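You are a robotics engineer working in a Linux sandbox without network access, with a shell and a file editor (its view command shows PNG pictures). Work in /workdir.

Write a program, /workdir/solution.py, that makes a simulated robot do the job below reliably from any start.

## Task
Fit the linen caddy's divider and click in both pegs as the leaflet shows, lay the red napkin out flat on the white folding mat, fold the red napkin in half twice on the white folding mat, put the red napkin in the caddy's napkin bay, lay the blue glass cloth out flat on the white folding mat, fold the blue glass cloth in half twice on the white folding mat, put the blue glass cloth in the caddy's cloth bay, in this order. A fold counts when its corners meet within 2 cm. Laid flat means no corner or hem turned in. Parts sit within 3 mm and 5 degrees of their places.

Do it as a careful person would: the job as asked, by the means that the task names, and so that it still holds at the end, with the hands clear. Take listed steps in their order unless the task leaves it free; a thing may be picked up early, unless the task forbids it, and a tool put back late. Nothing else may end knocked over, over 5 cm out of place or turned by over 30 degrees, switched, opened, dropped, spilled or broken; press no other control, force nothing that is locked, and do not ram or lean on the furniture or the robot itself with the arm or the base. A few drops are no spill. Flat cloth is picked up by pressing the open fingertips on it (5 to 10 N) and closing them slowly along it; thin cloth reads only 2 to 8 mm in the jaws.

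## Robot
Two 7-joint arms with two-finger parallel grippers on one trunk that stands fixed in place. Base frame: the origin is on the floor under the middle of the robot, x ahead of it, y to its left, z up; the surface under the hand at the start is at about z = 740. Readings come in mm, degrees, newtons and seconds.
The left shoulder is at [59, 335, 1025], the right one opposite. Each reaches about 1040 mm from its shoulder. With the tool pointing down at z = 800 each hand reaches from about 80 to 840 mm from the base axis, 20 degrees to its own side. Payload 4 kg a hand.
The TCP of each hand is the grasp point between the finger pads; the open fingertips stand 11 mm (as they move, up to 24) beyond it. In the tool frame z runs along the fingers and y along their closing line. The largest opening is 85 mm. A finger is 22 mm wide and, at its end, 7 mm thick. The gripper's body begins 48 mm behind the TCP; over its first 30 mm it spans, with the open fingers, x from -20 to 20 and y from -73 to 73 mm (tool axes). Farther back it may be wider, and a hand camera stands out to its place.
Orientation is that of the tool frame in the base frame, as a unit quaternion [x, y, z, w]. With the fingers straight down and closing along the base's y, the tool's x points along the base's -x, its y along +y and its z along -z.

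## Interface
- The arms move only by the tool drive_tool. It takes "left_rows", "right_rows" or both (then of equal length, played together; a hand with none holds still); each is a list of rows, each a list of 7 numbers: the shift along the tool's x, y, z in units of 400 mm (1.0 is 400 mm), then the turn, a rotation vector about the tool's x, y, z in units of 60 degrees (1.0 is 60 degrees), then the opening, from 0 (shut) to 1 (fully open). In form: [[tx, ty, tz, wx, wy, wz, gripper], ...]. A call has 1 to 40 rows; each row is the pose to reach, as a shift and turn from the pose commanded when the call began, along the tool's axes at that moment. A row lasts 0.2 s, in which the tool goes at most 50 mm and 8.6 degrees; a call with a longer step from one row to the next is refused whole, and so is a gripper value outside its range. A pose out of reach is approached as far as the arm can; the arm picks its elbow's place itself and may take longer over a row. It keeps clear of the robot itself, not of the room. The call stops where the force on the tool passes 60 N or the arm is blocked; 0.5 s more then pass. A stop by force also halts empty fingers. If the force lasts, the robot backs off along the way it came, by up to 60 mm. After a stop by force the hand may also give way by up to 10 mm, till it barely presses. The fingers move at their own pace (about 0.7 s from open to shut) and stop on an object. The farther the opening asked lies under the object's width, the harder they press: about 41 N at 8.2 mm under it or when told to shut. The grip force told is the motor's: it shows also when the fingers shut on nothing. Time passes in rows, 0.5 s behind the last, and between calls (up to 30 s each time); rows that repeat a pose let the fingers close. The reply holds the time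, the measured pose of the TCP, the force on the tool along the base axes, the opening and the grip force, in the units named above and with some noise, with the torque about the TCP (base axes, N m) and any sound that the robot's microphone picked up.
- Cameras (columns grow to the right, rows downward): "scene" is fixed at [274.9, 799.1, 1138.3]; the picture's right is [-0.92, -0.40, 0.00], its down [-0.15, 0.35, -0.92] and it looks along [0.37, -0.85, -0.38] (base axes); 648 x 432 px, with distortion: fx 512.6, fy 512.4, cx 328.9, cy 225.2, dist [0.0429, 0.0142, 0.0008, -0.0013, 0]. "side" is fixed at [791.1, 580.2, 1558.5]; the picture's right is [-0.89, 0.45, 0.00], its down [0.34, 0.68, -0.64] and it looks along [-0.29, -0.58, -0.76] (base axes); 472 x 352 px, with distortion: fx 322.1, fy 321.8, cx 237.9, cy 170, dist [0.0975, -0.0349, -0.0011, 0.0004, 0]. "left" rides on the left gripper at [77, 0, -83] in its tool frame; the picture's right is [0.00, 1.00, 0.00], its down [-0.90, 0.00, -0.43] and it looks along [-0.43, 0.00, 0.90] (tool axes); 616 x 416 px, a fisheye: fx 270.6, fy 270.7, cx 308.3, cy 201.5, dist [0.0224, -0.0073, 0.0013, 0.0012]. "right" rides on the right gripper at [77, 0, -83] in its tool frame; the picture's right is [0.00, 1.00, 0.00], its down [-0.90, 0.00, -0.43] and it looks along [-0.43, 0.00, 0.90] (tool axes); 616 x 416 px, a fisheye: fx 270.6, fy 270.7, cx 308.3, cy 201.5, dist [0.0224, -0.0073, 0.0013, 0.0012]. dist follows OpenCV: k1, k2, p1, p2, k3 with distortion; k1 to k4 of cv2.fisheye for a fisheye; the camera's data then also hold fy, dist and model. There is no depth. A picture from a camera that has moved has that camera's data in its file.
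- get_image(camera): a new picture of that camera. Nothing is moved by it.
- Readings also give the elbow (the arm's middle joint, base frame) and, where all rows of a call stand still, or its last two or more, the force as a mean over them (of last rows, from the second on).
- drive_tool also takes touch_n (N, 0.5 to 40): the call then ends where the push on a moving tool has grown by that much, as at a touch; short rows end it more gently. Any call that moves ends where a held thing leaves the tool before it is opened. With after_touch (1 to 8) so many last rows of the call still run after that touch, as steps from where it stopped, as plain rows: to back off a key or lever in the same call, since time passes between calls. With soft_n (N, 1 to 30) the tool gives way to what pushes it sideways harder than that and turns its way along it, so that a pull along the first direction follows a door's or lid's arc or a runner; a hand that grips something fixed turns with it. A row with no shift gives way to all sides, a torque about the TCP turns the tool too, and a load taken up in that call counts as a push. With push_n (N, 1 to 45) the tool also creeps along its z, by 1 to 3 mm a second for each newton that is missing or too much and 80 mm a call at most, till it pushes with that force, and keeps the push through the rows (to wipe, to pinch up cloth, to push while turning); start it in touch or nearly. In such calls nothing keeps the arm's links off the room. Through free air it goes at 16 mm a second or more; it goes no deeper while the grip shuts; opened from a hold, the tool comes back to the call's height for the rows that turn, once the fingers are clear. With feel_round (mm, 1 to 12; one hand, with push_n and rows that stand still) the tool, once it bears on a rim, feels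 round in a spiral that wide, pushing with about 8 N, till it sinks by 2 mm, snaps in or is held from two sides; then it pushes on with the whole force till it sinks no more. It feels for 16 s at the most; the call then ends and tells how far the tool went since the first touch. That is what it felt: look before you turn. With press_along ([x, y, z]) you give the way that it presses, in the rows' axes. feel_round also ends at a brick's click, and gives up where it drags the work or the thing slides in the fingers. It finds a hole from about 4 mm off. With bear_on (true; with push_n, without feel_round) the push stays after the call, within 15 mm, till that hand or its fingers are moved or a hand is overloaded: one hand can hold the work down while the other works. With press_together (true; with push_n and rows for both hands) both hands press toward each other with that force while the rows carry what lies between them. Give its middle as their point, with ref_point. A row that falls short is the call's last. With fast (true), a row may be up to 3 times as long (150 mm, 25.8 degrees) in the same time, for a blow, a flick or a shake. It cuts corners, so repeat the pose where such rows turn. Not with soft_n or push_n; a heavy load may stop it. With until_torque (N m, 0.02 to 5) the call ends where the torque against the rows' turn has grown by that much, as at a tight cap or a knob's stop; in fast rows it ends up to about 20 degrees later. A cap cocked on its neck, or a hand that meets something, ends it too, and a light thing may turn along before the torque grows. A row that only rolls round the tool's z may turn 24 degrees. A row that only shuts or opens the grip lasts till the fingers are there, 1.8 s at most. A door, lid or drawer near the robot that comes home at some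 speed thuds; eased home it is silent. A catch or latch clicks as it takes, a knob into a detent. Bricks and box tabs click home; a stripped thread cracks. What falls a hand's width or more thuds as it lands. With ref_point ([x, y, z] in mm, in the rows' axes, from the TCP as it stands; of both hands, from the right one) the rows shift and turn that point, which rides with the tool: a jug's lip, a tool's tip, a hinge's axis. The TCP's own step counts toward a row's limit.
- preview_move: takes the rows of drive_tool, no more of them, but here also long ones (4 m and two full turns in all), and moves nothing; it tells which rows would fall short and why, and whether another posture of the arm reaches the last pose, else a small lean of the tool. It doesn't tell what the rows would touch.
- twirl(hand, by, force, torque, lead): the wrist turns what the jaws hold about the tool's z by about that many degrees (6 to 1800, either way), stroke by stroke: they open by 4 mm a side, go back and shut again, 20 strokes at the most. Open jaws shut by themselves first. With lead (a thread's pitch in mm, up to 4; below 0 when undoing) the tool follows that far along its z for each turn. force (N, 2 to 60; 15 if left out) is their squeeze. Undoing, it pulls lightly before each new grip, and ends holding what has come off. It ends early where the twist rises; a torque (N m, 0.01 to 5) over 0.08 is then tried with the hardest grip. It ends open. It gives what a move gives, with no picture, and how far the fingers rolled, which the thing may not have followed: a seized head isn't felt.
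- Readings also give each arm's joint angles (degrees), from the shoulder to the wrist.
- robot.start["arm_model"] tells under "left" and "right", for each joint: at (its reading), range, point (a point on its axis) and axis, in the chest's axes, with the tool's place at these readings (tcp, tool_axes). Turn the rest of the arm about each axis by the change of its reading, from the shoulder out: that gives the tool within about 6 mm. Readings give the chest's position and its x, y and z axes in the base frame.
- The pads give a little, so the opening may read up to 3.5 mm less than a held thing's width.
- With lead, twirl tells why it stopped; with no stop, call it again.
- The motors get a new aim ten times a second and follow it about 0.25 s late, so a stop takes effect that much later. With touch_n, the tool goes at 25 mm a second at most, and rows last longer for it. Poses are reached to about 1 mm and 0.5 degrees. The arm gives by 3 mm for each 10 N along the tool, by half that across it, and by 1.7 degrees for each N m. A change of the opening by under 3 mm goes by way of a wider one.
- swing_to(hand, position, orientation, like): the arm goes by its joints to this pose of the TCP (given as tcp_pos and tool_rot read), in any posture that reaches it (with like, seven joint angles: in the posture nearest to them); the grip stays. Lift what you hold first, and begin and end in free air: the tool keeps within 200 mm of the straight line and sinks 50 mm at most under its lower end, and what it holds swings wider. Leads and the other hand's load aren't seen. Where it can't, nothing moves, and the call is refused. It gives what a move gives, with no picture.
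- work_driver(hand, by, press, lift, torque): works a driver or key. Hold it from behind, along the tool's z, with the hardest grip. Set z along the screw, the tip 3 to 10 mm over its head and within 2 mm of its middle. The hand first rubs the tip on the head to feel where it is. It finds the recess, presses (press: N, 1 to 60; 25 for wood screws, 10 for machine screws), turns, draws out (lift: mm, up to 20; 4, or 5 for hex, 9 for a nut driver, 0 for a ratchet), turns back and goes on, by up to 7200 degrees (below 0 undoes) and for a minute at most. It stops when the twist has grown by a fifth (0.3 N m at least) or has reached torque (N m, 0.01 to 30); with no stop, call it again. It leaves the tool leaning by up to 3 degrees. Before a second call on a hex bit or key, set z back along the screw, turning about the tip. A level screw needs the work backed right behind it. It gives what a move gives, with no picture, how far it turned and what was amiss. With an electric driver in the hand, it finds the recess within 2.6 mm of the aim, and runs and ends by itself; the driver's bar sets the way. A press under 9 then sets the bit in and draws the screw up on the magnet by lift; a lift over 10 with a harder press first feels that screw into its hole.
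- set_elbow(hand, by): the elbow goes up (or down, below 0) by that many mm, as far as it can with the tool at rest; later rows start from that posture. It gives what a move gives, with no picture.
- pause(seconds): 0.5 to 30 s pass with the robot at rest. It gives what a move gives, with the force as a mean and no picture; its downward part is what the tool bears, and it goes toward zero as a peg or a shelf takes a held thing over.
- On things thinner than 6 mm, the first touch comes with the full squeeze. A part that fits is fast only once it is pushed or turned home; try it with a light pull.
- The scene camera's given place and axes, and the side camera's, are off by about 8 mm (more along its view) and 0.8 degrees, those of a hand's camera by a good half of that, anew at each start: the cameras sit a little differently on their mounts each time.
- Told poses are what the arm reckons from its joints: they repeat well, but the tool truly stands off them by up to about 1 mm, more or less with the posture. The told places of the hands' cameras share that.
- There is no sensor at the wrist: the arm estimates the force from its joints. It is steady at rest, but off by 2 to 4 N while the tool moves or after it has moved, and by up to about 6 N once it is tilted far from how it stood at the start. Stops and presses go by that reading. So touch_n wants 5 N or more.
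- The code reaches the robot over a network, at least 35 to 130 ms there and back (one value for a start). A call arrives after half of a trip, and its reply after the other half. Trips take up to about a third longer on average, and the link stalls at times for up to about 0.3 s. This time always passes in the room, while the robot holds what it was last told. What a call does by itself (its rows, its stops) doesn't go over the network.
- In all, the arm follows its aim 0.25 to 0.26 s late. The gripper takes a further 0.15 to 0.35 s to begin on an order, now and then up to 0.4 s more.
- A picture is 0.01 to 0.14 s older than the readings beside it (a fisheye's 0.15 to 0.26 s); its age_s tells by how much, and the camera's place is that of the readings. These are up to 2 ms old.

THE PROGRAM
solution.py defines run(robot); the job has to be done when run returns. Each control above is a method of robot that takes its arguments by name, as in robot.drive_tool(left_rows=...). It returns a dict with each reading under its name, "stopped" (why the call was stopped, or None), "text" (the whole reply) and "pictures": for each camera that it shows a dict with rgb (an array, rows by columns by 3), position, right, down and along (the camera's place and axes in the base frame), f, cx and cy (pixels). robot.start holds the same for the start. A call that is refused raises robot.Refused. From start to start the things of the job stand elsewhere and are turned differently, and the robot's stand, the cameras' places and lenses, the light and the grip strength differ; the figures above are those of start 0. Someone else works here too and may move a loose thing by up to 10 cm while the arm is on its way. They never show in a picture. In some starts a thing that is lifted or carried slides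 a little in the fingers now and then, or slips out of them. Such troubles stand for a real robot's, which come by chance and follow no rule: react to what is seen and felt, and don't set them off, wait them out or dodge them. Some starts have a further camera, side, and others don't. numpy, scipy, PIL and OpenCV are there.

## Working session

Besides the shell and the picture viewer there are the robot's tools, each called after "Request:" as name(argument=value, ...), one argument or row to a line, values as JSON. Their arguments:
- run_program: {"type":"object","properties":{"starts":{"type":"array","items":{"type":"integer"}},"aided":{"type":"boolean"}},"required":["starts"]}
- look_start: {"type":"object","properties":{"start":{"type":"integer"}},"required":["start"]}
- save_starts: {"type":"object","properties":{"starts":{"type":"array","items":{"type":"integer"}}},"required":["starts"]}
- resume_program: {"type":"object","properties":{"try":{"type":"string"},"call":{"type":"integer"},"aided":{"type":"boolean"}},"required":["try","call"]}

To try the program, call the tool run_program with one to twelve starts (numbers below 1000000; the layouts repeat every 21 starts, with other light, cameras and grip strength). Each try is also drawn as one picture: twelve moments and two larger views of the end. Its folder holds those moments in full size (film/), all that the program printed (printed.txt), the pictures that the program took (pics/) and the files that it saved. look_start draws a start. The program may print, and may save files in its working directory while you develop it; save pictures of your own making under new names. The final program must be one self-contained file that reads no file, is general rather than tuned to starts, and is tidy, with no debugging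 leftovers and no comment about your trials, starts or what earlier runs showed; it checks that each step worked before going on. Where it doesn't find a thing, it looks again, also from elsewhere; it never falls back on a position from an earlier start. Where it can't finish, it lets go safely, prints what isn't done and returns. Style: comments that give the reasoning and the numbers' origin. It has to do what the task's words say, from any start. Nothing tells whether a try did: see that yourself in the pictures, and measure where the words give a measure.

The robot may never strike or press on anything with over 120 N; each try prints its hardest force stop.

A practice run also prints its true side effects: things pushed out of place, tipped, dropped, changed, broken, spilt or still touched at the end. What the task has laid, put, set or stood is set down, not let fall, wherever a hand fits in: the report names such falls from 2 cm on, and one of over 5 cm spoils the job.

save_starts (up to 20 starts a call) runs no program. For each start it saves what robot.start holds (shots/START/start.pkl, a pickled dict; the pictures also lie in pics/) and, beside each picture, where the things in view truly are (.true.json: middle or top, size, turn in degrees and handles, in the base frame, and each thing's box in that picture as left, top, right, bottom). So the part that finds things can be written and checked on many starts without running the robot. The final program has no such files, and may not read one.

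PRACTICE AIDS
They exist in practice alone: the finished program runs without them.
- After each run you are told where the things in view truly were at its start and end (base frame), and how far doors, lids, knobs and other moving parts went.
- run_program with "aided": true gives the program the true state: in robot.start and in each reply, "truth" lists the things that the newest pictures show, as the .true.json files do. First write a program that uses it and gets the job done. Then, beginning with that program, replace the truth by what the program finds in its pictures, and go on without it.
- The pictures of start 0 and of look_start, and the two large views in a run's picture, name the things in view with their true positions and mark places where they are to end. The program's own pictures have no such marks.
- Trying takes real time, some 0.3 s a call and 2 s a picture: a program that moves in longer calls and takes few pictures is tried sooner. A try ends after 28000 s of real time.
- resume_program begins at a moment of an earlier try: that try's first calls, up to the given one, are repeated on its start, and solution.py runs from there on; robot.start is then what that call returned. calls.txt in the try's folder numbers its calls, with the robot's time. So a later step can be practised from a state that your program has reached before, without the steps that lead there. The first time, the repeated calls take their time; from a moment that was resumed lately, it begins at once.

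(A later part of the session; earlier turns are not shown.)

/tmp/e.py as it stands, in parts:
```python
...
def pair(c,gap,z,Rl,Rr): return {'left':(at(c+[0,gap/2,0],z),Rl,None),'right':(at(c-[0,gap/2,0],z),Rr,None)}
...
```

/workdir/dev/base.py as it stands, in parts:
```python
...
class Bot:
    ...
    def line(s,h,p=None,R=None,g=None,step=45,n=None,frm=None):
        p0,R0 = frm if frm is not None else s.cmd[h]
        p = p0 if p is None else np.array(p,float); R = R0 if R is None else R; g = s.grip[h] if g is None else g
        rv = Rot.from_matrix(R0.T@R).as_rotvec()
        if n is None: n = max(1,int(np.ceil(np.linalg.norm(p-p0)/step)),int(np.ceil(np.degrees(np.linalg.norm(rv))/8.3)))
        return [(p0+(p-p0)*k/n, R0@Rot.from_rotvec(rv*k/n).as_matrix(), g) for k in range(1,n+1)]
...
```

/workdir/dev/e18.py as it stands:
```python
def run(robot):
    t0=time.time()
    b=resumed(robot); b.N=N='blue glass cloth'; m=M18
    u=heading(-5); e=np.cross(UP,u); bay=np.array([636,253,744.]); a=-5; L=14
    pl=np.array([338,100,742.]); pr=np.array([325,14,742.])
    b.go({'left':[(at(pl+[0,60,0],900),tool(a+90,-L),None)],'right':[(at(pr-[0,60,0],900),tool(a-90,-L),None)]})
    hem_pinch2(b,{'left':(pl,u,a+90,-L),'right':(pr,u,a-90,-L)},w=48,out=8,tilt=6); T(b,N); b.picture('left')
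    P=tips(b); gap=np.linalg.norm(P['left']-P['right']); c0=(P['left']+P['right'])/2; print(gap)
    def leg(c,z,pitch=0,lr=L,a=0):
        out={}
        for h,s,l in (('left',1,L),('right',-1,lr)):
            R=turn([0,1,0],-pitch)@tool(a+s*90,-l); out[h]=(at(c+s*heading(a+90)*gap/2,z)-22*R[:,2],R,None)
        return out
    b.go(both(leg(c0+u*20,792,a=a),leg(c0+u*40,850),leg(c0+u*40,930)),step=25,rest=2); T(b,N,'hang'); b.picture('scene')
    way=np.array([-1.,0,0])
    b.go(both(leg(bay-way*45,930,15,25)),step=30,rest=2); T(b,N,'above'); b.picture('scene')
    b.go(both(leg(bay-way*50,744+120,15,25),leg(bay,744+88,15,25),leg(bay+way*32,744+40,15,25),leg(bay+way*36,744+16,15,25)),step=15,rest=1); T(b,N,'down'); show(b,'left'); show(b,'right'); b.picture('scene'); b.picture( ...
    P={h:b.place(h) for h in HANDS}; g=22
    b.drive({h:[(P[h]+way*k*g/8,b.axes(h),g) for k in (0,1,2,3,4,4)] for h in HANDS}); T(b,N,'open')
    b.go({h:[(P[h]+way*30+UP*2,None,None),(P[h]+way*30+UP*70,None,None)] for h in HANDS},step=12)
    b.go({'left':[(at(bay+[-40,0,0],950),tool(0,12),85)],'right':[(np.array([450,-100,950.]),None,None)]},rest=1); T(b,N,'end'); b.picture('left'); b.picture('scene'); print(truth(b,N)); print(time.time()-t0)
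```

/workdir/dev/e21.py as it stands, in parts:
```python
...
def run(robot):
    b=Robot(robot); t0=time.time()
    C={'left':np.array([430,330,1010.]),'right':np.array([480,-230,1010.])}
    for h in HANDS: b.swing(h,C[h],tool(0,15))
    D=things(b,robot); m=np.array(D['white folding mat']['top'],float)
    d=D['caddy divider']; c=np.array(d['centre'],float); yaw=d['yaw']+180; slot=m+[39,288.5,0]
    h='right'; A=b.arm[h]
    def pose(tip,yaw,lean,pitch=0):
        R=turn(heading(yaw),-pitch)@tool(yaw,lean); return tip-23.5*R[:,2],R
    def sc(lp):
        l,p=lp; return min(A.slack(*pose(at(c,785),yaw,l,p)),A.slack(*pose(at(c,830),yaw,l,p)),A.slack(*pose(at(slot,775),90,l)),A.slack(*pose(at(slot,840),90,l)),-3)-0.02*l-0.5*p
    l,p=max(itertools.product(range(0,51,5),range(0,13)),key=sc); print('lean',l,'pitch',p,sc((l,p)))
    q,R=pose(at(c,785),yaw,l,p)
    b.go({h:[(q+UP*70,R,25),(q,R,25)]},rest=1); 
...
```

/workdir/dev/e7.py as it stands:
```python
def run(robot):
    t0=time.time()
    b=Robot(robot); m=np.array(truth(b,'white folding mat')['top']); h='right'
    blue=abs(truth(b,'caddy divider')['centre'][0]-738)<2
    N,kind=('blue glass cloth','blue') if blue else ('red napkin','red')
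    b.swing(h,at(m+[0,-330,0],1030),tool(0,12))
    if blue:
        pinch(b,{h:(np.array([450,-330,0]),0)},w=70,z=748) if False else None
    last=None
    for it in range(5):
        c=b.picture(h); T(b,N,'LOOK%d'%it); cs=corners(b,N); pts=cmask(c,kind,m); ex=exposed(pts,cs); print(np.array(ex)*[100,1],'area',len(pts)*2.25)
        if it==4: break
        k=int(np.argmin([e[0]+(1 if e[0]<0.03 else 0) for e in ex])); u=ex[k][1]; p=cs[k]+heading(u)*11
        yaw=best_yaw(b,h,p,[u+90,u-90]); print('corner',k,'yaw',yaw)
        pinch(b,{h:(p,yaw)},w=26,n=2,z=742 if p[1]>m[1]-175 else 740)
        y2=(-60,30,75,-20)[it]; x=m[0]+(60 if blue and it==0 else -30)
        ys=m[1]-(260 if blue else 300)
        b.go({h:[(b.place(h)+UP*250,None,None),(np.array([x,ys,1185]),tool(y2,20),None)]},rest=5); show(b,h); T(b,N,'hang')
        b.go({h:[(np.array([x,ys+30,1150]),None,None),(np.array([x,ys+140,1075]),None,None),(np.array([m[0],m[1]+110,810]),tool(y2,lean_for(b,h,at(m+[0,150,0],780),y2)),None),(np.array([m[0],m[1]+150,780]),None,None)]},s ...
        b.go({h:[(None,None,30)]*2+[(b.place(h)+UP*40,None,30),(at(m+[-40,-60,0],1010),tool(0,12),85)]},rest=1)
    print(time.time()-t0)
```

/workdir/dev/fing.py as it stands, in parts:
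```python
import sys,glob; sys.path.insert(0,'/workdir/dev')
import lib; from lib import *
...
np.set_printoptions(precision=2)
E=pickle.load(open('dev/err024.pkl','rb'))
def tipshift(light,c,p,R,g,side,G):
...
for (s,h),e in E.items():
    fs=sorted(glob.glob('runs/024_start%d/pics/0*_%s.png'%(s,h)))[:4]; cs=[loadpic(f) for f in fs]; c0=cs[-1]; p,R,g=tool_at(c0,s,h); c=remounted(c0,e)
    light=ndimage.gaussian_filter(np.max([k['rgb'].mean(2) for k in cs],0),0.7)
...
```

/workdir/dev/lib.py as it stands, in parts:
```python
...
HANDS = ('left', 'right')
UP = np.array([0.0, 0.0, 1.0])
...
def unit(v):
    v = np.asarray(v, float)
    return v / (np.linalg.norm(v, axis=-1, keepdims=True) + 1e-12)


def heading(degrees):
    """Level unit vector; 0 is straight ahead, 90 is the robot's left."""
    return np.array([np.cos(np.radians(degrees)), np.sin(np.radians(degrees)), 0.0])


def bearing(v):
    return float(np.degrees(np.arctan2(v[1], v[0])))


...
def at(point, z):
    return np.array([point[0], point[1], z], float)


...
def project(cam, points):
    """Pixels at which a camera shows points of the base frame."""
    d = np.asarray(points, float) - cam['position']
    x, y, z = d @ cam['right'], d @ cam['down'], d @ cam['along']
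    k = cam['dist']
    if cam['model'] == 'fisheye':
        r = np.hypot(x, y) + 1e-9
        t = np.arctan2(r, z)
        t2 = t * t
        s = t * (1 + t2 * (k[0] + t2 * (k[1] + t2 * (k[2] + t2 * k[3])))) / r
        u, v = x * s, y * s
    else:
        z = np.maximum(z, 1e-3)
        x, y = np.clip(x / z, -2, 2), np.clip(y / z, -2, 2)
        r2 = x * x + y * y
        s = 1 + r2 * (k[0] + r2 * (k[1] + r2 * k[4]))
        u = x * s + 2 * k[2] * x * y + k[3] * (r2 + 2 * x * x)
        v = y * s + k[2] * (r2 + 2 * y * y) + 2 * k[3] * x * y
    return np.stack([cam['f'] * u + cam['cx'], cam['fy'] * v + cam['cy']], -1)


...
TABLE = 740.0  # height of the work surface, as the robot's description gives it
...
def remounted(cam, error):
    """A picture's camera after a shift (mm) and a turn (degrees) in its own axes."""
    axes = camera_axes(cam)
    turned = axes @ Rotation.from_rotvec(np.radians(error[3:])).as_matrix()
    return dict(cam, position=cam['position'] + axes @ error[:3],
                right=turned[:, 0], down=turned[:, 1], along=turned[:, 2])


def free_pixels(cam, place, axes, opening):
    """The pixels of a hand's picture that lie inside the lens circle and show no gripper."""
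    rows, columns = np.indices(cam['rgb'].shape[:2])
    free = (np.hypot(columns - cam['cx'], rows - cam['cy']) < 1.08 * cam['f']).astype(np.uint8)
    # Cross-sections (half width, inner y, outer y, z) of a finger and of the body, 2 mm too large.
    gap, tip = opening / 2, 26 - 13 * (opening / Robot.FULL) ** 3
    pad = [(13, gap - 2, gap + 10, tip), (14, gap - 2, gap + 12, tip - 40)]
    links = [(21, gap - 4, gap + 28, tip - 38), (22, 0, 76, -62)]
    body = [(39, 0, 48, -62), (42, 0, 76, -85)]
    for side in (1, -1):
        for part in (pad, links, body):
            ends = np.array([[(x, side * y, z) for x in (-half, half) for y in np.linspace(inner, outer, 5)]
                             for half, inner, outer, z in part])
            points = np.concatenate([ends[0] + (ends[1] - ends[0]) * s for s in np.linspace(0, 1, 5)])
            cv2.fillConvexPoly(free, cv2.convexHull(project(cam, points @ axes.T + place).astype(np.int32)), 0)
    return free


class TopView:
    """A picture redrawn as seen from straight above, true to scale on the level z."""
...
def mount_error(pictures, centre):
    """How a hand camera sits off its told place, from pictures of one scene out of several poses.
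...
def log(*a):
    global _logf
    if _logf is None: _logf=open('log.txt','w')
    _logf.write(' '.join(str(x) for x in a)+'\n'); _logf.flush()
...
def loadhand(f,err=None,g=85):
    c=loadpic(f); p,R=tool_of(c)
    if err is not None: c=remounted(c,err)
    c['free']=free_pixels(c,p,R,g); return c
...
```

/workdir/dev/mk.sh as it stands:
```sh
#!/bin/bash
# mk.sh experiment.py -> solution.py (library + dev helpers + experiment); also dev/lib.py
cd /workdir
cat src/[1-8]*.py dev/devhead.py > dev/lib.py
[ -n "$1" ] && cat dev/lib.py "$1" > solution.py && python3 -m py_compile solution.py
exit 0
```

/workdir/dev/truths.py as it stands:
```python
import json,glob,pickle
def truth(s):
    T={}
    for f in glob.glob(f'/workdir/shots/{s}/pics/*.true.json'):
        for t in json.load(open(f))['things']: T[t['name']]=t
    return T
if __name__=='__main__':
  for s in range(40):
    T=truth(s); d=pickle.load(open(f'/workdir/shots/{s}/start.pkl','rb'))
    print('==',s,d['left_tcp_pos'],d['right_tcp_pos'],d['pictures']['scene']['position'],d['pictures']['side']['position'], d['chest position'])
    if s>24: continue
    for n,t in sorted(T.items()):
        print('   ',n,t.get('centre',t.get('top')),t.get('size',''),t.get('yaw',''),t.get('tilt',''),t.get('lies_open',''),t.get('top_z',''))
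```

```bash
cd /workdir; stat -c '%y %n' solution.py runs/026_start*/log.txt runs/026_start*/film.png | cut -c12-19,36-
```

```text
18:59:06 solution.py
19:02:08 runs/026_start0/log.txt
19:02:00 runs/026_start10/log.txt
19:01:02 runs/026_start12/log.txt
19:02:00 runs/026_start3/log.txt
19:01:31 runs/026_start4/log.txt
19:02:18 runs/026_start6/log.txt
19:01:18 runs/026_start7/log.txt
19:02:11 runs/026_start8/log.txt
00:00:00 runs/026_start0/film.png
00:00:00 runs/026_start10/film.png
00:00:00 runs/026_start12/film.png
00:00:00 runs/026_start3/film.png
00:00:00 runs/026_start4/film.png
00:00:00 runs/026_start6/film.png
00:00:00 runs/026_start7/film.png
00:00:00 runs/026_start8/film.png
```

```bash
cd /workdir; cat > dev/col.py <<'E'
import sys,glob; sys.path.insert(0,'/workdir/dev')
import lib; from lib import *
print=lib.print=lib._print
from truths import truth as TT
np.set_printoptions(precision=2)
E=pickle.load(open('dev/err024.pkl','rb'))
def samp(c,P):
    u=np.round(project(c,P)).astype(int).reshape(-1,2); H,W=c['free'].shape
    ok=(u[:,0]>=0)&(u[:,0]<W)&(u[:,1]>=0)&(u[:,1]<H); u=u[ok]; u=u[c['free'][u[:,1],u[:,0]]>0]
    return np.median(c['rgb'][u[:,1],u[:,0]],0) if len(u)>3 else None
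def patch(p,r): g=np.linspace(-r,r,9); return np.array([[p[0]+a,p[1]+b,p[2]] for a in g for b in g])
def ch(v,w):
    if v is None or w is None: return '      -        '
    v=(v+2)/(w+2); return '%5.2f%6.2f%5.2f'%(np.log(v[0]/v[1]),np.log(v[2]/v[1]),v.max())
for s in (1,5,11,14,15,16):
    T_=TT(s); m=np.array(T_['white folding mat']['top']); d=T_['caddy divider']
    for h in HANDS:
        fs=sorted(glob.glob('runs/024_start%d/pics/0*_%s.png'%(s,h)))
        print(s,h,[None if (v:=samp(loadhand(f,E[s,h]),patch(m,120))) is None else v.astype(int).tolist() for f in fs])
        c=loadhand(fs[3],E[s,h]); w=samp(c,patch(m,120))
        dv=np.array([np.array(d['centre'])+heading(d['yaw'])*a+UP*z for a in np.linspace(-50,50,9) for z in (0,5,10)])
        print('     wood',ch(samp(c,patch(m+[120,-230,0],20)),w),'|red',ch(samp(c,patch(np.array(T_['red marker peg']['centre'])+UP*14,4)),w),'|blue',ch(samp(c,patch(np.array(T_['blue marker peg']['centre'])+UP*14,4)),w),'|div',ch(samp(c,dv),w),'|nap',ch(samp(c,patch(np.array(T_['red napkin']['centre']),25)),w),'|cl',ch(samp(c,patch(np.array(T_['blue glass cloth']['centre']),25)),w),'|cad',ch(samp(c,patch(m+[39,288,0],40)),w))
E
python3 dev/col.py
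```

```text
1 left [[173, 180, 179], None, [153, 159, 158], [156, 162, 161], [157, 163, 162]]
     wood  0.16 -0.27 0.66 |red  0.98 -0.06 0.73 |blue -0.47  0.51 0.74 |div -0.01  0.03 0.57 |nap  0.84 -0.05 0.56 |cl       -         |cad  0.01 -0.03 1.11
1 right [[169, 178, 179], [162, 171, 171], [151, 160, 159], [169, 179, 178], [181, 192, 190], [178, 188, 187], None]
     wood  0.16 -0.25 0.69 |red  1.04 -0.08 0.78 |blue -0.33  0.44 0.81 |div  0.01  0.02 0.48 |nap  0.89 -0.02 0.50 |cl -0.35  0.28 0.68 |cad  0.01 -0.01 1.14
5 left [[190, 191, 183], None, [190, 190, 182], [214, 214, 204], [180, 180, 172]]
     wood  0.18 -0.24 0.60 |red       -         |blue -0.45  0.48 0.62 |div -0.02  0.05 0.50 |nap  0.82 -0.01 0.53 |cl       -         |cad  0.01 -0.02 1.04
5 right [[215, 210, 200], [203, 199, 189], [202, 198, 189], [200, 197, 186], [203, 199, 189], [208, 204, 196], None]
     wood  0.18 -0.26 0.60 |red       -         |blue -0.49  0.53 0.63 |div       -         |nap  0.77  0.01 0.46 |cl -0.37  0.43 0.64 |cad  0.01 -0.01 1.06
11 left [[196, 194, 186], [173, 171, 165], [198, 195, 187], [200, 197, 188], [193, 191, 183]]
     wood  0.18 -0.25 0.75 |red  1.00 -0.09 0.66 |blue       -         |div       -         |nap  0.77 -0.02 0.68 |cl       -         |cad  0.01 -0.02 1.11
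11 right [[193, 200, 196], [152, 157, 154], [183, 188, 183], [186, 191, 188], [161, 167, 163], [169, 174, 170], None]
     wood  0.17 -0.26 0.73 |red  1.03 -0.10 0.66 |blue       -         |div       -         |nap  0.67 -0.00 0.54 |cl -0.40  0.41 0.56 |cad  0.01 -0.02 1.15
14 left [[193, 199, 193], [148, 151, 146], [187, 193, 186], [197, 203, 196], [190, 195, 189]]
     wood  0.18 -0.25 0.73 |red  1.08 -0.10 0.67 |blue       -         |div       -         |nap  0.77 -0.03 0.70 |cl       -         |cad  0.01 -0.02 1.00
14 right [[207, 210, 205], [168, 171, 167], [186, 188, 184], [192, 195, 190], [216, 219, 213], [179, 182, 177], None]
     wood  0.18 -0.25 0.70 |red  0.96 -0.08 0.69 |blue       -         |div       -         |nap  0.60 -0.01 0.57 |cl -0.37  0.43 0.66 |cad  0.02 -0.01 1.11
15 left [[210, 210, 203], None, [208, 207, 201], [203, 204, 197], [194, 194, 189]]
     wood  0.17 -0.25 0.80 |red  0.30 -0.02 0.66 |blue -0.40  0.50 0.60 |div  0.02  0.03 0.48 |nap  0.81 -0.02 0.60 |cl       -         |cad  0.02 -0.02 1.00
15 right [[202, 202, 203], [197, 197, 198], [196, 196, 196], [197, 198, 199], [216, 215, 217], [219, 220, 224], None]
     wood  0.16 -0.24 0.79 |red  0.55 -0.11 0.70 |blue -0.49  0.53 0.61 |div -0.01  0.04 0.48 |nap  0.54 -0.00 0.49 |cl -0.34  0.32 0.59 |cad  0.02 -0.01 1.03
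16 left [[165, 164, 158], [142, 139, 134], [174, 172, 167], [154, 153, 147], [173, 171, 166]]
     wood  0.18 -0.27 0.79 |red  1.09 -0.10 0.59 |blue -0.54  0.53 0.74 |div -0.01  0.00 0.42 |nap  0.84  0.01 0.61 |cl -0.23  0.30 0.66 |cad  0.01 -0.02 1.13
16 right [[195, 187, 179], [175, 167, 160], [171, 165, 157], [199, 191, 183], [180, 173, 165], [189, 182, 174], None]
     wood  0.16 -0.25 0.81 |red  0.90 -0.07 0.60 |blue -0.36  0.46 0.78 |div  0.02  0.03 0.44 |nap  0.51 -0.00 0.56 |cl -0.35  0.34 0.61 |cad  0.01 -0.02 1.14
```

```bash
cd /workdir; cat > /tmp/a.py <<'E'
import sys,glob; sys.path.insert(0,'/workdir/dev')
import lib; from lib import *
print=lib.print=lib._print
from truths import truth as TT
E=pickle.load(open('dev/err024.pkl','rb'))
rows=[]
for s in (1,5,11,14,15,16):
    T_=TT(s); d=T_['caddy divider']; r=[]
    fs=sorted(glob.glob('runs/024_start%d/pics/0*_right.png'%s))
    c=loadhand(fs[4],E[s,'right'])
    e=heading(d['yaw']); n=np.cross(UP,e); A,Z=np.meshgrid(np.arange(-120,120,.4),np.arange(45,-40,-.4))
    P=np.array(d['centre'])-2*n+A[...,None]*e+Z[...,None]*UP
    o=cv2.remap(c['rgb'],project(c,P).astype(np.float32),None,cv2.INTER_CUBIC)[...,::-1].copy()
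    for a in (-94,94): cv2.line(o,(int((a+120)/.4),0),(int((a+120)/.4),30),(0,0,255))
    for z in (-25,0,10,25): cv2.line(o,(0,int((45-z)/.4)),(30,int((45-z)/.4)),(0,0,255))
    rows.append(o)
cv2.imwrite('view/a.png',np.vstack([np.hstack(rows[i:i+3]) for i in (0,3)]))
E
python3 /tmp/a.py
```

```text
(no output)
```

View /workdir/view/a.png

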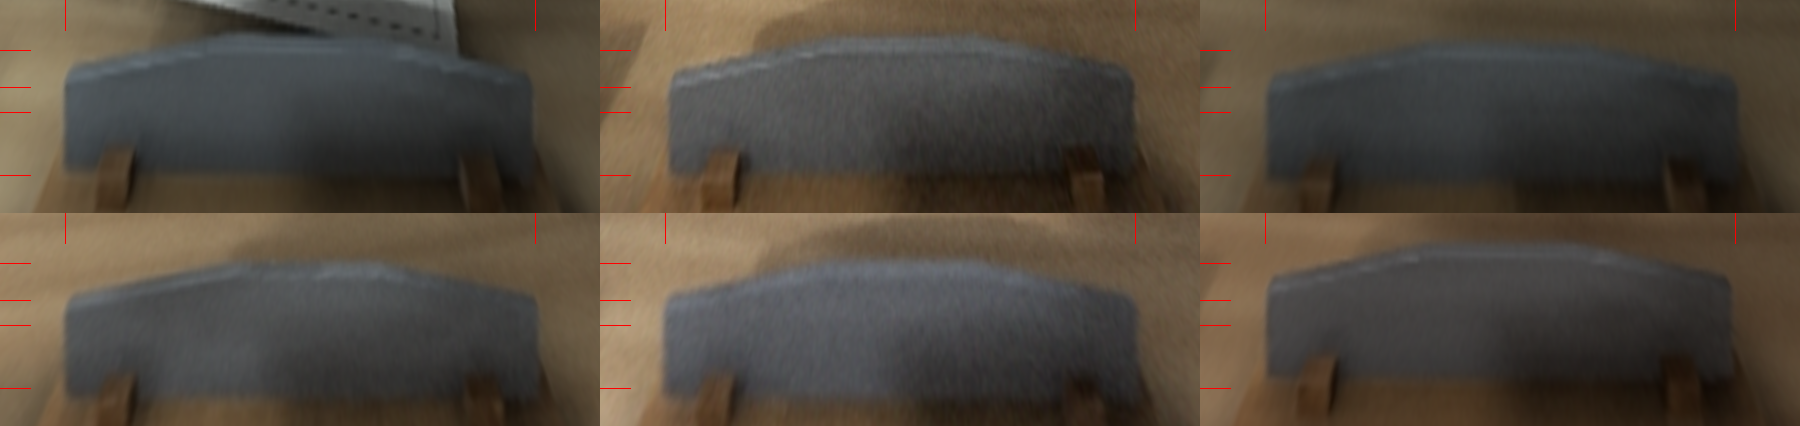

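```bash
cd /workdir
python3 - <<'E'
s=open('src/30_eyes.py').read()
s=s.replace("links = [(21, gap - 4, gap + 28, tip - 38), (22, 0, 76, -62)]","links = [(19, gap - 4, gap + 24, tip - 40), (20, 0, 48 + gap / 2, -62)]")
s+='''

def shaded(cam, tint):
    """Add maps that run from 0 to 1 for the colours of the job; they are NaN where nothing is seen.

    They rest on colour ratios, which shadows leave alone. Against the mat's white, log(r/g) and
    log(b/g) are about (0.17, -0.25) for wood, (0.8, 0) for the red things and (-0.4, 0.4) for the
    blue ones; the divider is neutral and half as bright as the mat."""
    rgb = cv2.GaussianBlur(cam['rgb'].astype(np.float32), (0, 0), 0.7) / tint + 6
    r, b = np.log(rgb[..., 0] / rgb[..., 1]), np.log(rgb[..., 2] / rgb[..., 1])
    light = rgb.max(2)
    neutral = np.clip(1.3 - np.hypot(r, b) / 0.2, 0, 1)
    sample = (cam['free'] > 0) & (neutral > 0.8) & (cam['rgb'].max(2) < 245)
    light /= max(np.percentile(light[sample], 80) if sample.any() else 0, np.median(light[cam['free'] > 0]))
    maps = {'red': (r + np.minimum(b, 0)) / 0.45, 'blue': np.minimum(2 * b, b - r) / 0.45, 'light': light / 2,
            'white': np.minimum(neutral, (light - 0.3) / 0.25),
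            'grey': np.minimum(neutral, np.minimum((0.75 - light) / 0.2, (light - 0.1) / 0.1))}
    return dict(cam, **{name: np.where(cam['free'] > 0, np.clip(values, 0, 1), np.nan).astype(np.float32)
                        for name, values in maps.items()})


def shown(cam, name, points):
    """One of the maps of shaded() at points of the base frame."""
    return ndimage.map_coordinates(cam[name], np.moveaxis(project(cam, points)[..., ::-1], -1, 0), order=1, cval=np.nan)
'''
open('src/30_eyes.py','w').write(s)
E
cat > src/40_find.py <<'E'


# ---------------------------------------------------------------- finding rigid things
# A pose is (x, y, z, yaw, pitch, roll). All sizes were measured on the things themselves.

MAT_TOP = TABLE + 2
MAT_HALF = np.array([172.0, 175.0])
CADDY_FLOOR, CADDY_RIM = TABLE + 4, TABLE + 40
SOCKET_ALONG, SOCKET_ASIDE = 100.0, 111.0  # from the middle of the divider's slot
BAY_ALONG = 98.0
HOLDER_TOP = TABLE + 14
DIVIDER_OUTLINE = [(-94, -25), (94, -25), (94, 11), (30, 25), (-30, 25), (-94, 11)]
PEG_CIRCLES = np.array([(14, 11), (9, 11), (-6, 9), (-14, 4)], float)  # height and radius: cap, body, stem
PEG_LYING = 82.0  # on the rims of its cap and body a peg lies 8 degrees off level


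def pose_axes(poses):
    return Rotation.from_euler('ZYX', np.asarray(poses)[..., 3:], degrees=True).as_matrix()


def slab(outline, thickness, spacing):
    """A flat shape in its x-z plane, as a function from eye points to its silhouette and outward ways."""
    corners = np.insert(np.array(outline, float), 1, 0, axis=1)
    edges = np.roll(corners, -1, 0) - corners
    counts = np.ceil(np.linalg.norm(edges, axis=1) / spacing).astype(int)
    points = np.concatenate([c + e * (np.arange(n)[:, None] + 0.5) / n for c, e, n in zip(corners, edges, counts)])
    along = np.repeat(unit(edges), counts, 0)
    normal = np.array([0.0, 1.0, 0.0])

    def silhouette(eyes):
        outward = unit(np.cross(along, eyes[:, None] - points)) * -np.sign(eyes[:, None, 1:2])
        return points + np.sign(outward[..., 1:2]) * normal * thickness / 2, outward
    return silhouette


def peg_silhouette(eyes):
    """Like a slab's function: the peg's outermost point for each of 20 ways across the line of sight."""
    side = unit(np.cross(eyes, UP + 1e-6))[:, None]
    angles = (np.arange(20)[:, None] + 0.5) * np.pi / 10
    outward = np.cos(angles) * side + np.sin(angles) * np.cross(unit(eyes)[:, None], side)
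    level = outward * [1, 1, 0]
    circle = PEG_CIRCLES[(np.stack([outward[..., 2], np.linalg.norm(level, axis=2)], -1) @ PEG_CIRCLES.T).argmax(2)]
    return circle[..., :1] * UP + circle[..., 1:] * unit(level), outward


MAT_SHAPE = slab(MAT_HALF * [(-1, -1), (1, -1), (1, 1), (-1, 1)], 0, 30)
DIVIDER_SHAPE = slab(DIVIDER_OUTLINE, 4, 12)


def contrast(shape, pictures, colour, poses, gap):
    """For each pose, how much more of a colour lies `gap` mm inside the silhouette than outside it."""
    poses = np.atleast_2d(poses)
    axes, steps = pose_axes(poses), []
    for cam in pictures:
        points, outward = shape(np.einsum('hij,hi->hj', axes, cam['position'] - poses[:, :3]))
        inner, outer = (shown(cam, colour, poses[:, None, :3] + (points + s * outward) @ axes.transpose(0, 2, 1))
                        for s in (-gap, gap))
        steps.append(inner - outer)
    steps = np.concatenate(steps, 1)
    # A silhouette that is mostly hidden or out of view must not pass as a good one.
    return np.nansum(steps, 1) / np.maximum(np.isfinite(steps).sum(1), 0.7 * steps.shape[1] / len(pictures) ** 0.5)


def fitted(shape, pictures, colour, seeds, spread, keep=1):
    """The pose of best contrast and that contrast, by an ever narrower random search from the best seeds."""
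    seeds, rng, fits = np.array(seeds, float), np.random.default_rng(0), []
    scores = np.concatenate([contrast(shape, pictures, colour, part, 6)
                             for part in np.array_split(seeds, len(seeds) // 4000 + 1)])
    for pose in seeds[np.argsort(-scores)[:keep]]:
        width = np.array(spread, float)
        for gap in np.geomspace(6, 1.5, 12):
            trials = pose + width * rng.standard_normal((160, 6))
            best = trials[np.argsort(-contrast(shape, pictures, colour, trials, gap))[:16]]
            pose, width = best.mean(0), 0.65 * best.std(0) + 0.35 * width
        fits.append((pose, contrast(shape, pictures, colour, pose, 2.5)[0]))
    return max(fits, key=lambda fit: fit[1])


def grid(*values):
    return np.stack(np.meshgrid(*values, indexing='ij'), -1).reshape(-1, len(values)).astype(float)


def find_mat(pictures):
    seeds = grid(np.arange(300, 760, 10), np.arange(-350, 200, 10), MAT_TOP, np.arange(-24, 25, 6), 0, 90)
    pose, score = fitted(MAT_SHAPE, pictures, 'white', seeds, (6, 6, 0, 3, 0, 0), keep=3)
    print('mat', pose.round(1), round(score, 2))  #DEV
    return pose if score > 0.3 else None


def spots(cam, colour, centre, half, z, radius, hollow):
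    """Places where a round patch of a colour (`hollow`: one with a dark hole) shows on a level, best first."""
    places = TopView(cam, centre, half, z, 1.0).grid
    values, light = np.nan_to_num(shown(cam, colour, places)), np.nan_to_num(shown(cam, 'light', places))

    def ring(image, inner, outer):
        distance = np.hypot(*np.indices((51, 51)) - 25)
        weights = (np.clip(outer - distance + 0.5, 0, 1) - np.clip(inner - distance + 0.5, 0, 1) * (inner > 0)).astype(np.float32)
        return cv2.filter2D(image, -1, weights / weights.sum())
    if hollow:
        score = ring(values, radius + 2, radius + 5) ** 2 * (1 - ring(light, 0, radius) / (ring(light, radius, radius + 4) + 0.01))
    else:
        score = ring(values, 0, radius) - ring(values, radius + 8, radius + 14)
    found = []
    for row, column in np.argwhere((score == ndimage.maximum_filter(score, 21)) & (score > 0.2))[:200]:
        weights = np.clip(score - 0.8 * score[row, column], 0, None)[max(row - 5, 0):row + 6, max(column - 5, 0):column + 6]
        near = places[max(row - 5, 0):row + 6, max(column - 5, 0):column + 6]
        found.append((float(score[row, column]), np.tensordot(weights / weights.sum(), near, 2)))
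    return sorted(found, key=lambda spot: -spot[0])[:12]


class Caddy:
    """The caddy's frame, from its red and blue socket. x runs from red to blue, y toward the sockets."""

    def __init__(self, red, blue):
        self.x = unit(at(blue - red, 0))
        self.y = np.cross(UP, self.x)
        self.middle = at((red + blue) / 2 - SOCKET_ASIDE * self.y, CADDY_FLOOR)

    def socket(self, colour):
        return at(self.middle + SOCKET_ASIDE * self.y + self.x * SOCKET_ALONG * (1 if colour == 'blue' else -1), CADDY_RIM)

    def bay(self, colour):
        """Napkins go beside the red socket and cloths beside the blue one, as the floor's lettering says."""
        return self.middle + self.x * BAY_ALONG * (1 if colour == 'blue' else -1)

    def local(self, points):
        return (np.asarray(points) - self.middle) @ np.array([self.x, self.y]).T


def find_caddy(pictures, centre, half, pegged=()):
    """The best red and blue pair at the sockets' spacing. Open sockets show a hole, pegged ones a cap."""
    pairs = []
    for cam in pictures:
        found = [spots(cam, colour, centre, half, *((CADDY_RIM + 12, 11, False) if colour in pegged else (CADDY_RIM, 4.5, True)))
                 for colour in ('red', 'blue')]
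        for (one, red), (other, blue) in itertools.product(*found):
            miss = abs(np.linalg.norm((blue - red)[:2]) - 2 * SOCKET_ALONG)
            if miss < (12 if pegged else 6):
                pairs.append((min(one, other) - miss / 50, red, blue))
    if not pairs:
        return None
    score, red, blue = max(pairs, key=lambda pair: pair[0])
    print('sockets', round(score, 2), red.round(1), blue.round(1), len(pairs))  #DEV
    return Caddy(red, blue)


def find_divider(pictures, centre, half):
    """The divider standing on its holder, somewhere around a point."""
    steps = np.arange(-half, half + 1, 7)
    seeds = grid(centre[0] + steps, centre[1] + steps, HOLDER_TOP + 25, np.arange(58, 123, 8), 0, 0)
    pose, score = fitted(DIVIDER_SHAPE, pictures, 'grey', seeds, (5, 5, 0, 4, 0, 0), keep=4)
    print('divider', pose.round(1), round(score, 2))  #DEV
    return pose if score > 0.3 else None


def fit_peg(pictures, colour, point, floor=MAT_TOP - 1):
    """A peg near a point: on its stem, on its cap or on its side. Standing wins a near tie."""
    rise = 3.0 if len(pictures) > 1 else 0.0
    fits = [fitted(peg_silhouette, pictures, colour, grid(point[0] + np.arange(-12, 13, 4), point[1] + np.arange(-12, 13, 4),
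                                                          floor + height, yaws, pitch, 0), (3, 3, rise, swing, 0, 0), keep)
            for height, pitch, yaws, swing, keep in ((14, 0, 0, 0, 1), (14, 180, 0, 0, 1),
                                                     (9.7, PEG_LYING, np.arange(0, 360, 30), 15, 3))]
    print('  peg', colour, [(f[0][:5].round().tolist(), round(f[1], 2)) for f in fits])  #DEV
    return max(fits, key=lambda fit: fit[1] + 0.03 * (fit[0][4] == 0))


def find_peg(pictures, colour, centre, half, caddy):
    """The loose peg of a colour. Print, sockets and cloth don't keep a peg's silhouette from all sides."""
    places = []
    for _, place in sorted((spot for cam in pictures for spot in spots(cam, colour, centre, half, TABLE + 17, 9, False)),
                           key=lambda spot: -spot[0]):
        if all(np.linalg.norm((place - other)[:2]) > 22 for other in places + [caddy.socket(colour)]):
            places.append(place)
    fits = [fit_peg(pictures, colour, place) for place in places[:4]]
    pose, score = max(fits, key=lambda fit: fit[1], default=(None, 0))
    return pose if score > 0.45 else None
E
dev/mk.sh; cat > dev/tf.py <<'E'
import sys,glob; sys.path.insert(0,'/workdir/dev')
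import lib; from lib import *
print=lib.print=lib._print
from truths import truth as TT
E=pickle.load(open('dev/err024.pkl','rb'))
for s in (1,5,11,14,15,16):
    T_=TT(s); m=np.array(T_['white folding mat']['top']); d=T_['caddy divider']; print('=====',s,m,d['centre'],d['yaw']+180,'sockets',m+[-61,400,0],m+[139,400,0],T_['blue marker peg']['centre'],T_['red marker peg']['centre'])
    P={}
    for h in HANDS:
        fs=sorted(glob.glob('runs/024_start%d/pics/0*_%s.png'%(s,h))); cs=[loadhand(f,E[s,h]) for f in fs]
        u=np.round(project(cs[3],m+grid(np.arange(-120,121,20),np.arange(-120,121,20),0))).astype(int); u=u[(u[:,0]>=0)&(u[:,0]<616)&(u[:,1]>=0)&(u[:,1]<416)]; u=u[cs[3]['free'][u[:,1],u[:,0]]>0]
        w=np.median(cs[3]['rgb'][u[:,1],u[:,0]],0); P[h]=[shaded(c,w/w.mean()) for c in cs]; P[h+'0']=[shaded(c,1) for c in cs]
    t=time.time(); find_mat([P['right0'][1],P['right0'][3],P['left0'][2]]); t1=time.time()
    cad=find_caddy(P['left'][1:4],m+[0,300,0],300); find_caddy(P['left'][4:5],cad.middle,200); find_caddy(P['right'][6:7],cad.middle,200); t2=time.time()
    p=find_divider([P['right'][1],P['right'][3],P['left'][3]],m+[230,0,0],150); 
    if p is not None: find_divider([P['right'][4]],p,10); find_divider(P['right'][4:6],p,10)
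    t3=time.time()
    lib.print=lambda *a:None
    for col in ('blue','red'): print(col,find_peg(P['right'][1:4]+P['left'][2:4],col,m+[100,0,0],400,cad))
    lib.print=print
    print(np.diff([t,t1,t2,t3,time.time()]))
E
python3 dev/tf.py
```

```text
===== 1 [ 398. -135.  742.] [625.0, -135.0, 779.0] 90.0 sockets [337. 265. 742.] [537. 265. 742.] [430.0, -168.0, 756.0] [500.0, -258.0, 756.0]
mat [ 398.1 -132.8  742.    -0.2    0.    90. ] 0.6
sockets 0.54 [336.7 264.9 780. ] [536.6 264.5 780. ] 1
sockets 0.65 [336.8 263.9 780. ] [536.4 263.7 780. ] 1
sockets 0.63 [334.9 269.1 780. ] [537.3 267.5 780. ] 1
divider [ 626.1 -134.7  779.    90.1    0.     0. ] 0.71
divider [ 625.5 -134.6  779.    90.     0.     0. ] 0.74
divider [ 625.2 -134.3  779.    90.1    0.     0. ] 0.82
blue [ 430.3 -165.5  756.3    0.     0.     0. ]
red [ 499.5 -256.3  756.3    0.     0.     0. ]
[1.  0.8 0.7 4.1]
===== 5 [ 548. -185.  742.] [771.0, -146.0, 779.0] 90.0 sockets [487. 215. 742.] [687. 215. 742.] [665.0, -257.0, 756.0] [860.0, -223.0, 754.0]
mat [ 546.8 -184.9  742.    -0.1    0.    90. ] 0.72
sockets 0.4 [486.3 213.9 780. ] [685.3 213.9 780. ] 3
sockets 0.53 [486.5 214.3 780. ] [686.3 214.1 780. ] 1
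sockets 0.67 [489.1 214.1 780. ] [687.8 213.9 780. ] 1
divider [ 771.6 -147.2  779.    90.5    0.     0. ] 0.85
divider [ 772.6 -147.   779.    90.5    0.     0. ] 0.92
divider [ 772.7 -146.9  779.    90.5    0.     0. ] 0.93
blue [ 664.4 -257.   756.9    0.     0.     0. ]
red [ 857.4 -222.7  755.7    0.     0.     0. ]
[0.8 0.9 0.7 4.1]
===== 11 [598. -35. 742.] [825.0, -35.0, 779.0] 90.0 sockets [537. 365. 742.] [737. 365. 742.] [897.0, 54.0, 754.0] [662.0, -164.0, 756.0]
mat [597.  -35.6 742.   -0.1   0.   90. ] 0.75
sockets 0.47 [535.7 364.7 780. ] [735.7 365.6 780. ] 2
sockets 0.65 [535.6 363.8 780. ] [735.7 364.6 780. ] 1
sockets 0.62 [537.3 363.7 780. ] [736.4 363.6 780. ] 1
divider [824.5 -35.5 779.   89.5   0.    0. ] 0.63
divider [824.9 -35.4 779.   90.1   0.    0. ] 0.94
divider [824.8 -35.2 779.   89.8   0.    0. ] 0.95
blue [ 698.4 -380.6  753.5  339.6   82.     0. ]
red [ 662.  -163.8  754.6    0.     0.     0. ]
[0.8 0.8 0.7 4.2]
===== 14 [548. -35. 742.] [784.0, 15.0, 779.0] 82.0 sockets [487. 365. 742.] [687. 365. 742.] [809.0, -179.0, 754.0] [648.0, -79.0, 756.0]
mat [547.1 -35.  742.   -0.    0.   90. ] 0.78
sockets 0.54 [486.9 364.3 780. ] [686.7 363.7 780. ] 2
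sockets 0.69 [486.2 364.3 780. ] [686. 364. 780.] 1
sockets 0.62 [489.3 360.6 780. ] [687.1 360.4 780. ] 1
divider [784.1  14.  779.   81.8   0.    0. ] 0.81
divider [782.3  15.1 779.   81.9   0.    0. ] 0.92
divider [782.7  14.8 779.   81.7   0.    0. ] 0.9
blue [ 648.2 -378.9  755.1  339.5   82.     0. ]
red [646.5 -79.  756.9   0.    0.    0. ]
[0.9 0.9 0.7 3.9]
===== 15 [448. -35. 742.] [675.0, -35.0, 779.0] 90.0 sockets [387. 365. 742.] [587. 365. 742.] [685.0, -233.0, 754.0] [609.0, -55.0, 752.0]
mat [447.  -34.7 742.   -0.    0.   90. ] 0.71
sockets 0.44 [386.2 364.5 780. ] [586.  364.6 780. ] 1
sockets 0.58 [385.9 365.  780. ] [585.7 365.  780. ] 1
sockets 0.53 [387.4 362.4 780. ] [585.7 362.6 780. ] 1
divider [674.6 -34.1 779.   90.    0.    0. ] 0.9
divider [673.5 -35.1 779.   90.1   0.    0. ] 0.93
divider [673.7 -35.1 779.   90.    0.    0. ] 0.94
blue [ 683.6 -233.2  752.5    0.     0.     0. ]
red [609.1 -54.7 751.3 181.6  82.    0. ]
[0.8 0.8 0.7 4. ]
===== 16 [447.  15. 742.] [674.0, 15.0, 779.0] 90.0 sockets [386. 415. 742.] [586. 415. 742.] [514.0, -17.0, 756.0] [752.0, -23.0, 754.0]
mat [448.3  16.2 742.    0.1   0.   90. ] 0.78
sockets 0.59 [389.  414.3 780. ] [588.5 415.2 780. ] 2
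sockets 0.68 [387.9 414.3 780. ] [587.5 414.3 780. ] 1
sockets 0.56 [386.2 415.3 780. ] [588.9 416.2 780. ] 1
divider [676.7  17.2 779.   90.    0.    0. ] 0.87
divider [676.9  15.5 779.   90.3   0.    0. ] 0.93
divider [676.8  15.6 779.   90.4   0.    0. ] 0.95
blue [514.7 -15.7 757.3   0.    0.    0. ]
red [752.3 -22.3 756.3   0.    0.    0. ]
[0.9 0.9 0.8 4.3]
```

```bash
cd /workdir; cat > dev/tf2.py <<'E'
import sys,glob; sys.path.insert(0,'/workdir/dev')
import lib; from lib import *
print=lib._print; lib.print=lambda *a:None
from truths import truth as TT
E=pickle.load(open('dev/err024.pkl','rb'))
for s in (1,5,11,14,15,16):
    T_=TT(s); m=np.array(T_['white folding mat']['top']); d=T_['caddy divider']; mid=m+[39+(s==16),288.5,2]
    for h,k in (('left',4),('right',6)):
        fs=sorted(glob.glob('runs/024_start%d/pics/0*_%s.png'%(s,h))); raw=[loadhand(f) for f in fs]; out=[]
        for name,sub in (('4',raw[:4]),('5',raw[:5]),('all',raw)):
            e,sd=mount_error(sub,[480,200 if h=='left' else -130])
            cad=find_caddy([shaded(remounted(raw[k],e),1)],mid,200); out.append('%s e=%s mid %s yaw %.1f'%(name,np.round(e*[1,1,1,10,10,10],0).astype(int),(cad.middle-mid)[:2].round(1),bearing(cad.x)))
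        print(s,h,' | '.join(out))
E
python3 dev/tf2.py
```

```text
1 left 4 e=[ 3  0 -3 -2  0  4] mid [-0.6 -0.7] yaw -0.1 | 5 e=[ 2  1 -2 -1  1  3] mid [-0.5 -0.4] yaw 0.1 | all e=[ 2  1 -2 -1  1  3] mid [-0.5 -0.4] yaw 0.1
1 right 4 e=[ 0 -3  1  1  4  1] mid [-1.8  3. ] yaw -0.4 | 5 e=[ 0 -3  3  0  4 -2] mid [-1.7  2.5] yaw -0.2 | all e=[ 0  0  3  3  3 -3] mid [-1.9  0.3] yaw -0.0
5 left 4 e=[  5   3 -10  -5   1  -3] mid [-0.7 -0.3] yaw -0.1 | 5 e=[  6   3 -10  -4   0  -3] mid [-0.9 -0.6] yaw -0.0 | all e=[  6   3 -10  -4   0  -3] mid [-0.9 -0.6] yaw -0.0
5 right 4 e=[-2 -2  5 -1 -3  1] mid [1.5 0.2] yaw -0.1 | 5 e=[-4 -1  5  0 -1  0] mid [ 0.4 -1. ] yaw 0.1 | all e=[-4 -1  6  0 -2  0] mid [ 0.5 -1. ] yaw 0.0
11 left 4 e=[-4 -2  1  0 -1 -7] mid [-0.9 -0.3] yaw 0.2 | 5 e=[-4 -1  2  0  0 -5] mid [-1.3 -0.4] yaw 0.1 | all e=[-4 -1  2  0  0 -5] mid [-1.3 -0.4] yaw 0.1
11 right 4 e=[ 0  1 -7 -3  1  2] mid [-0.4 -0.9] yaw 0.0 | 5 e=[ 0  1 -7 -3  1  2] mid [-0.4 -0.9] yaw -0.0 | all e=[ 0  1 -7 -3  1  2] mid [-0.4 -0.8] yaw -0.0
14 left 4 e=[-4  1  1 -2 -3  0] mid [-1.  -0.4] yaw -0.1 | 5 e=[-4 -1  0 -4 -3 -1] mid [-0.2 -0.2] yaw -0.0 | all e=[-4 -1  0 -4 -3 -1] mid [-0.2 -0.2] yaw -0.0
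14 right 4 e=[-1  4  7  2  1  5] mid [ 1.2 -2.2] yaw 0.0 | 5 e=[-1  4  7  2  0  5] mid [ 1.2 -2.2] yaw -0.0 | all e=[-2  3  7  1  1  5] mid [ 1.  -1.8] yaw -0.0
15 left 4 e=[ 8  2 -6  0 -2  2] mid [-1.2  0.5] yaw -0.0 | 5 e=[ 8  1 -7  0 -2  2] mid [-0.9  0.4] yaw 0.1 | all e=[ 8  1 -7  0 -2  2] mid [-0.9  0.4] yaw 0.1
15 right 4 e=[ 0  2  8 -1  0  2] mid [-0.3  0.1] yaw 0.0 | 5 e=[ 0  2  8 -1  0  1] mid [-0.4  0. ] yaw 0.0 | all e=[0 3 7 0 0 1] mid [-0.4 -0.2] yaw 0.0
16 left 4 e=[-4  4  2  6 -3  4] mid [-0.2 -0.6] yaw -0.0 | 5 e=[-5  0  1  0 -3  3] mid [1.3 0.1] yaw 0.0 | all e=[-5  0  1  0 -3  3] mid [1.3 0.1] yaw 0.0
16 right 4 e=[ 2  0  9 -1 -3  5] mid [0.9 0.8] yaw 0.2 | 5 e=[ 3  0 10 -1 -3  5] mid [0.9 0.4] yaw 0.2 | all e=[ 3  0 10 -1 -3  5] mid [1.  0.2] yaw 0.2
```

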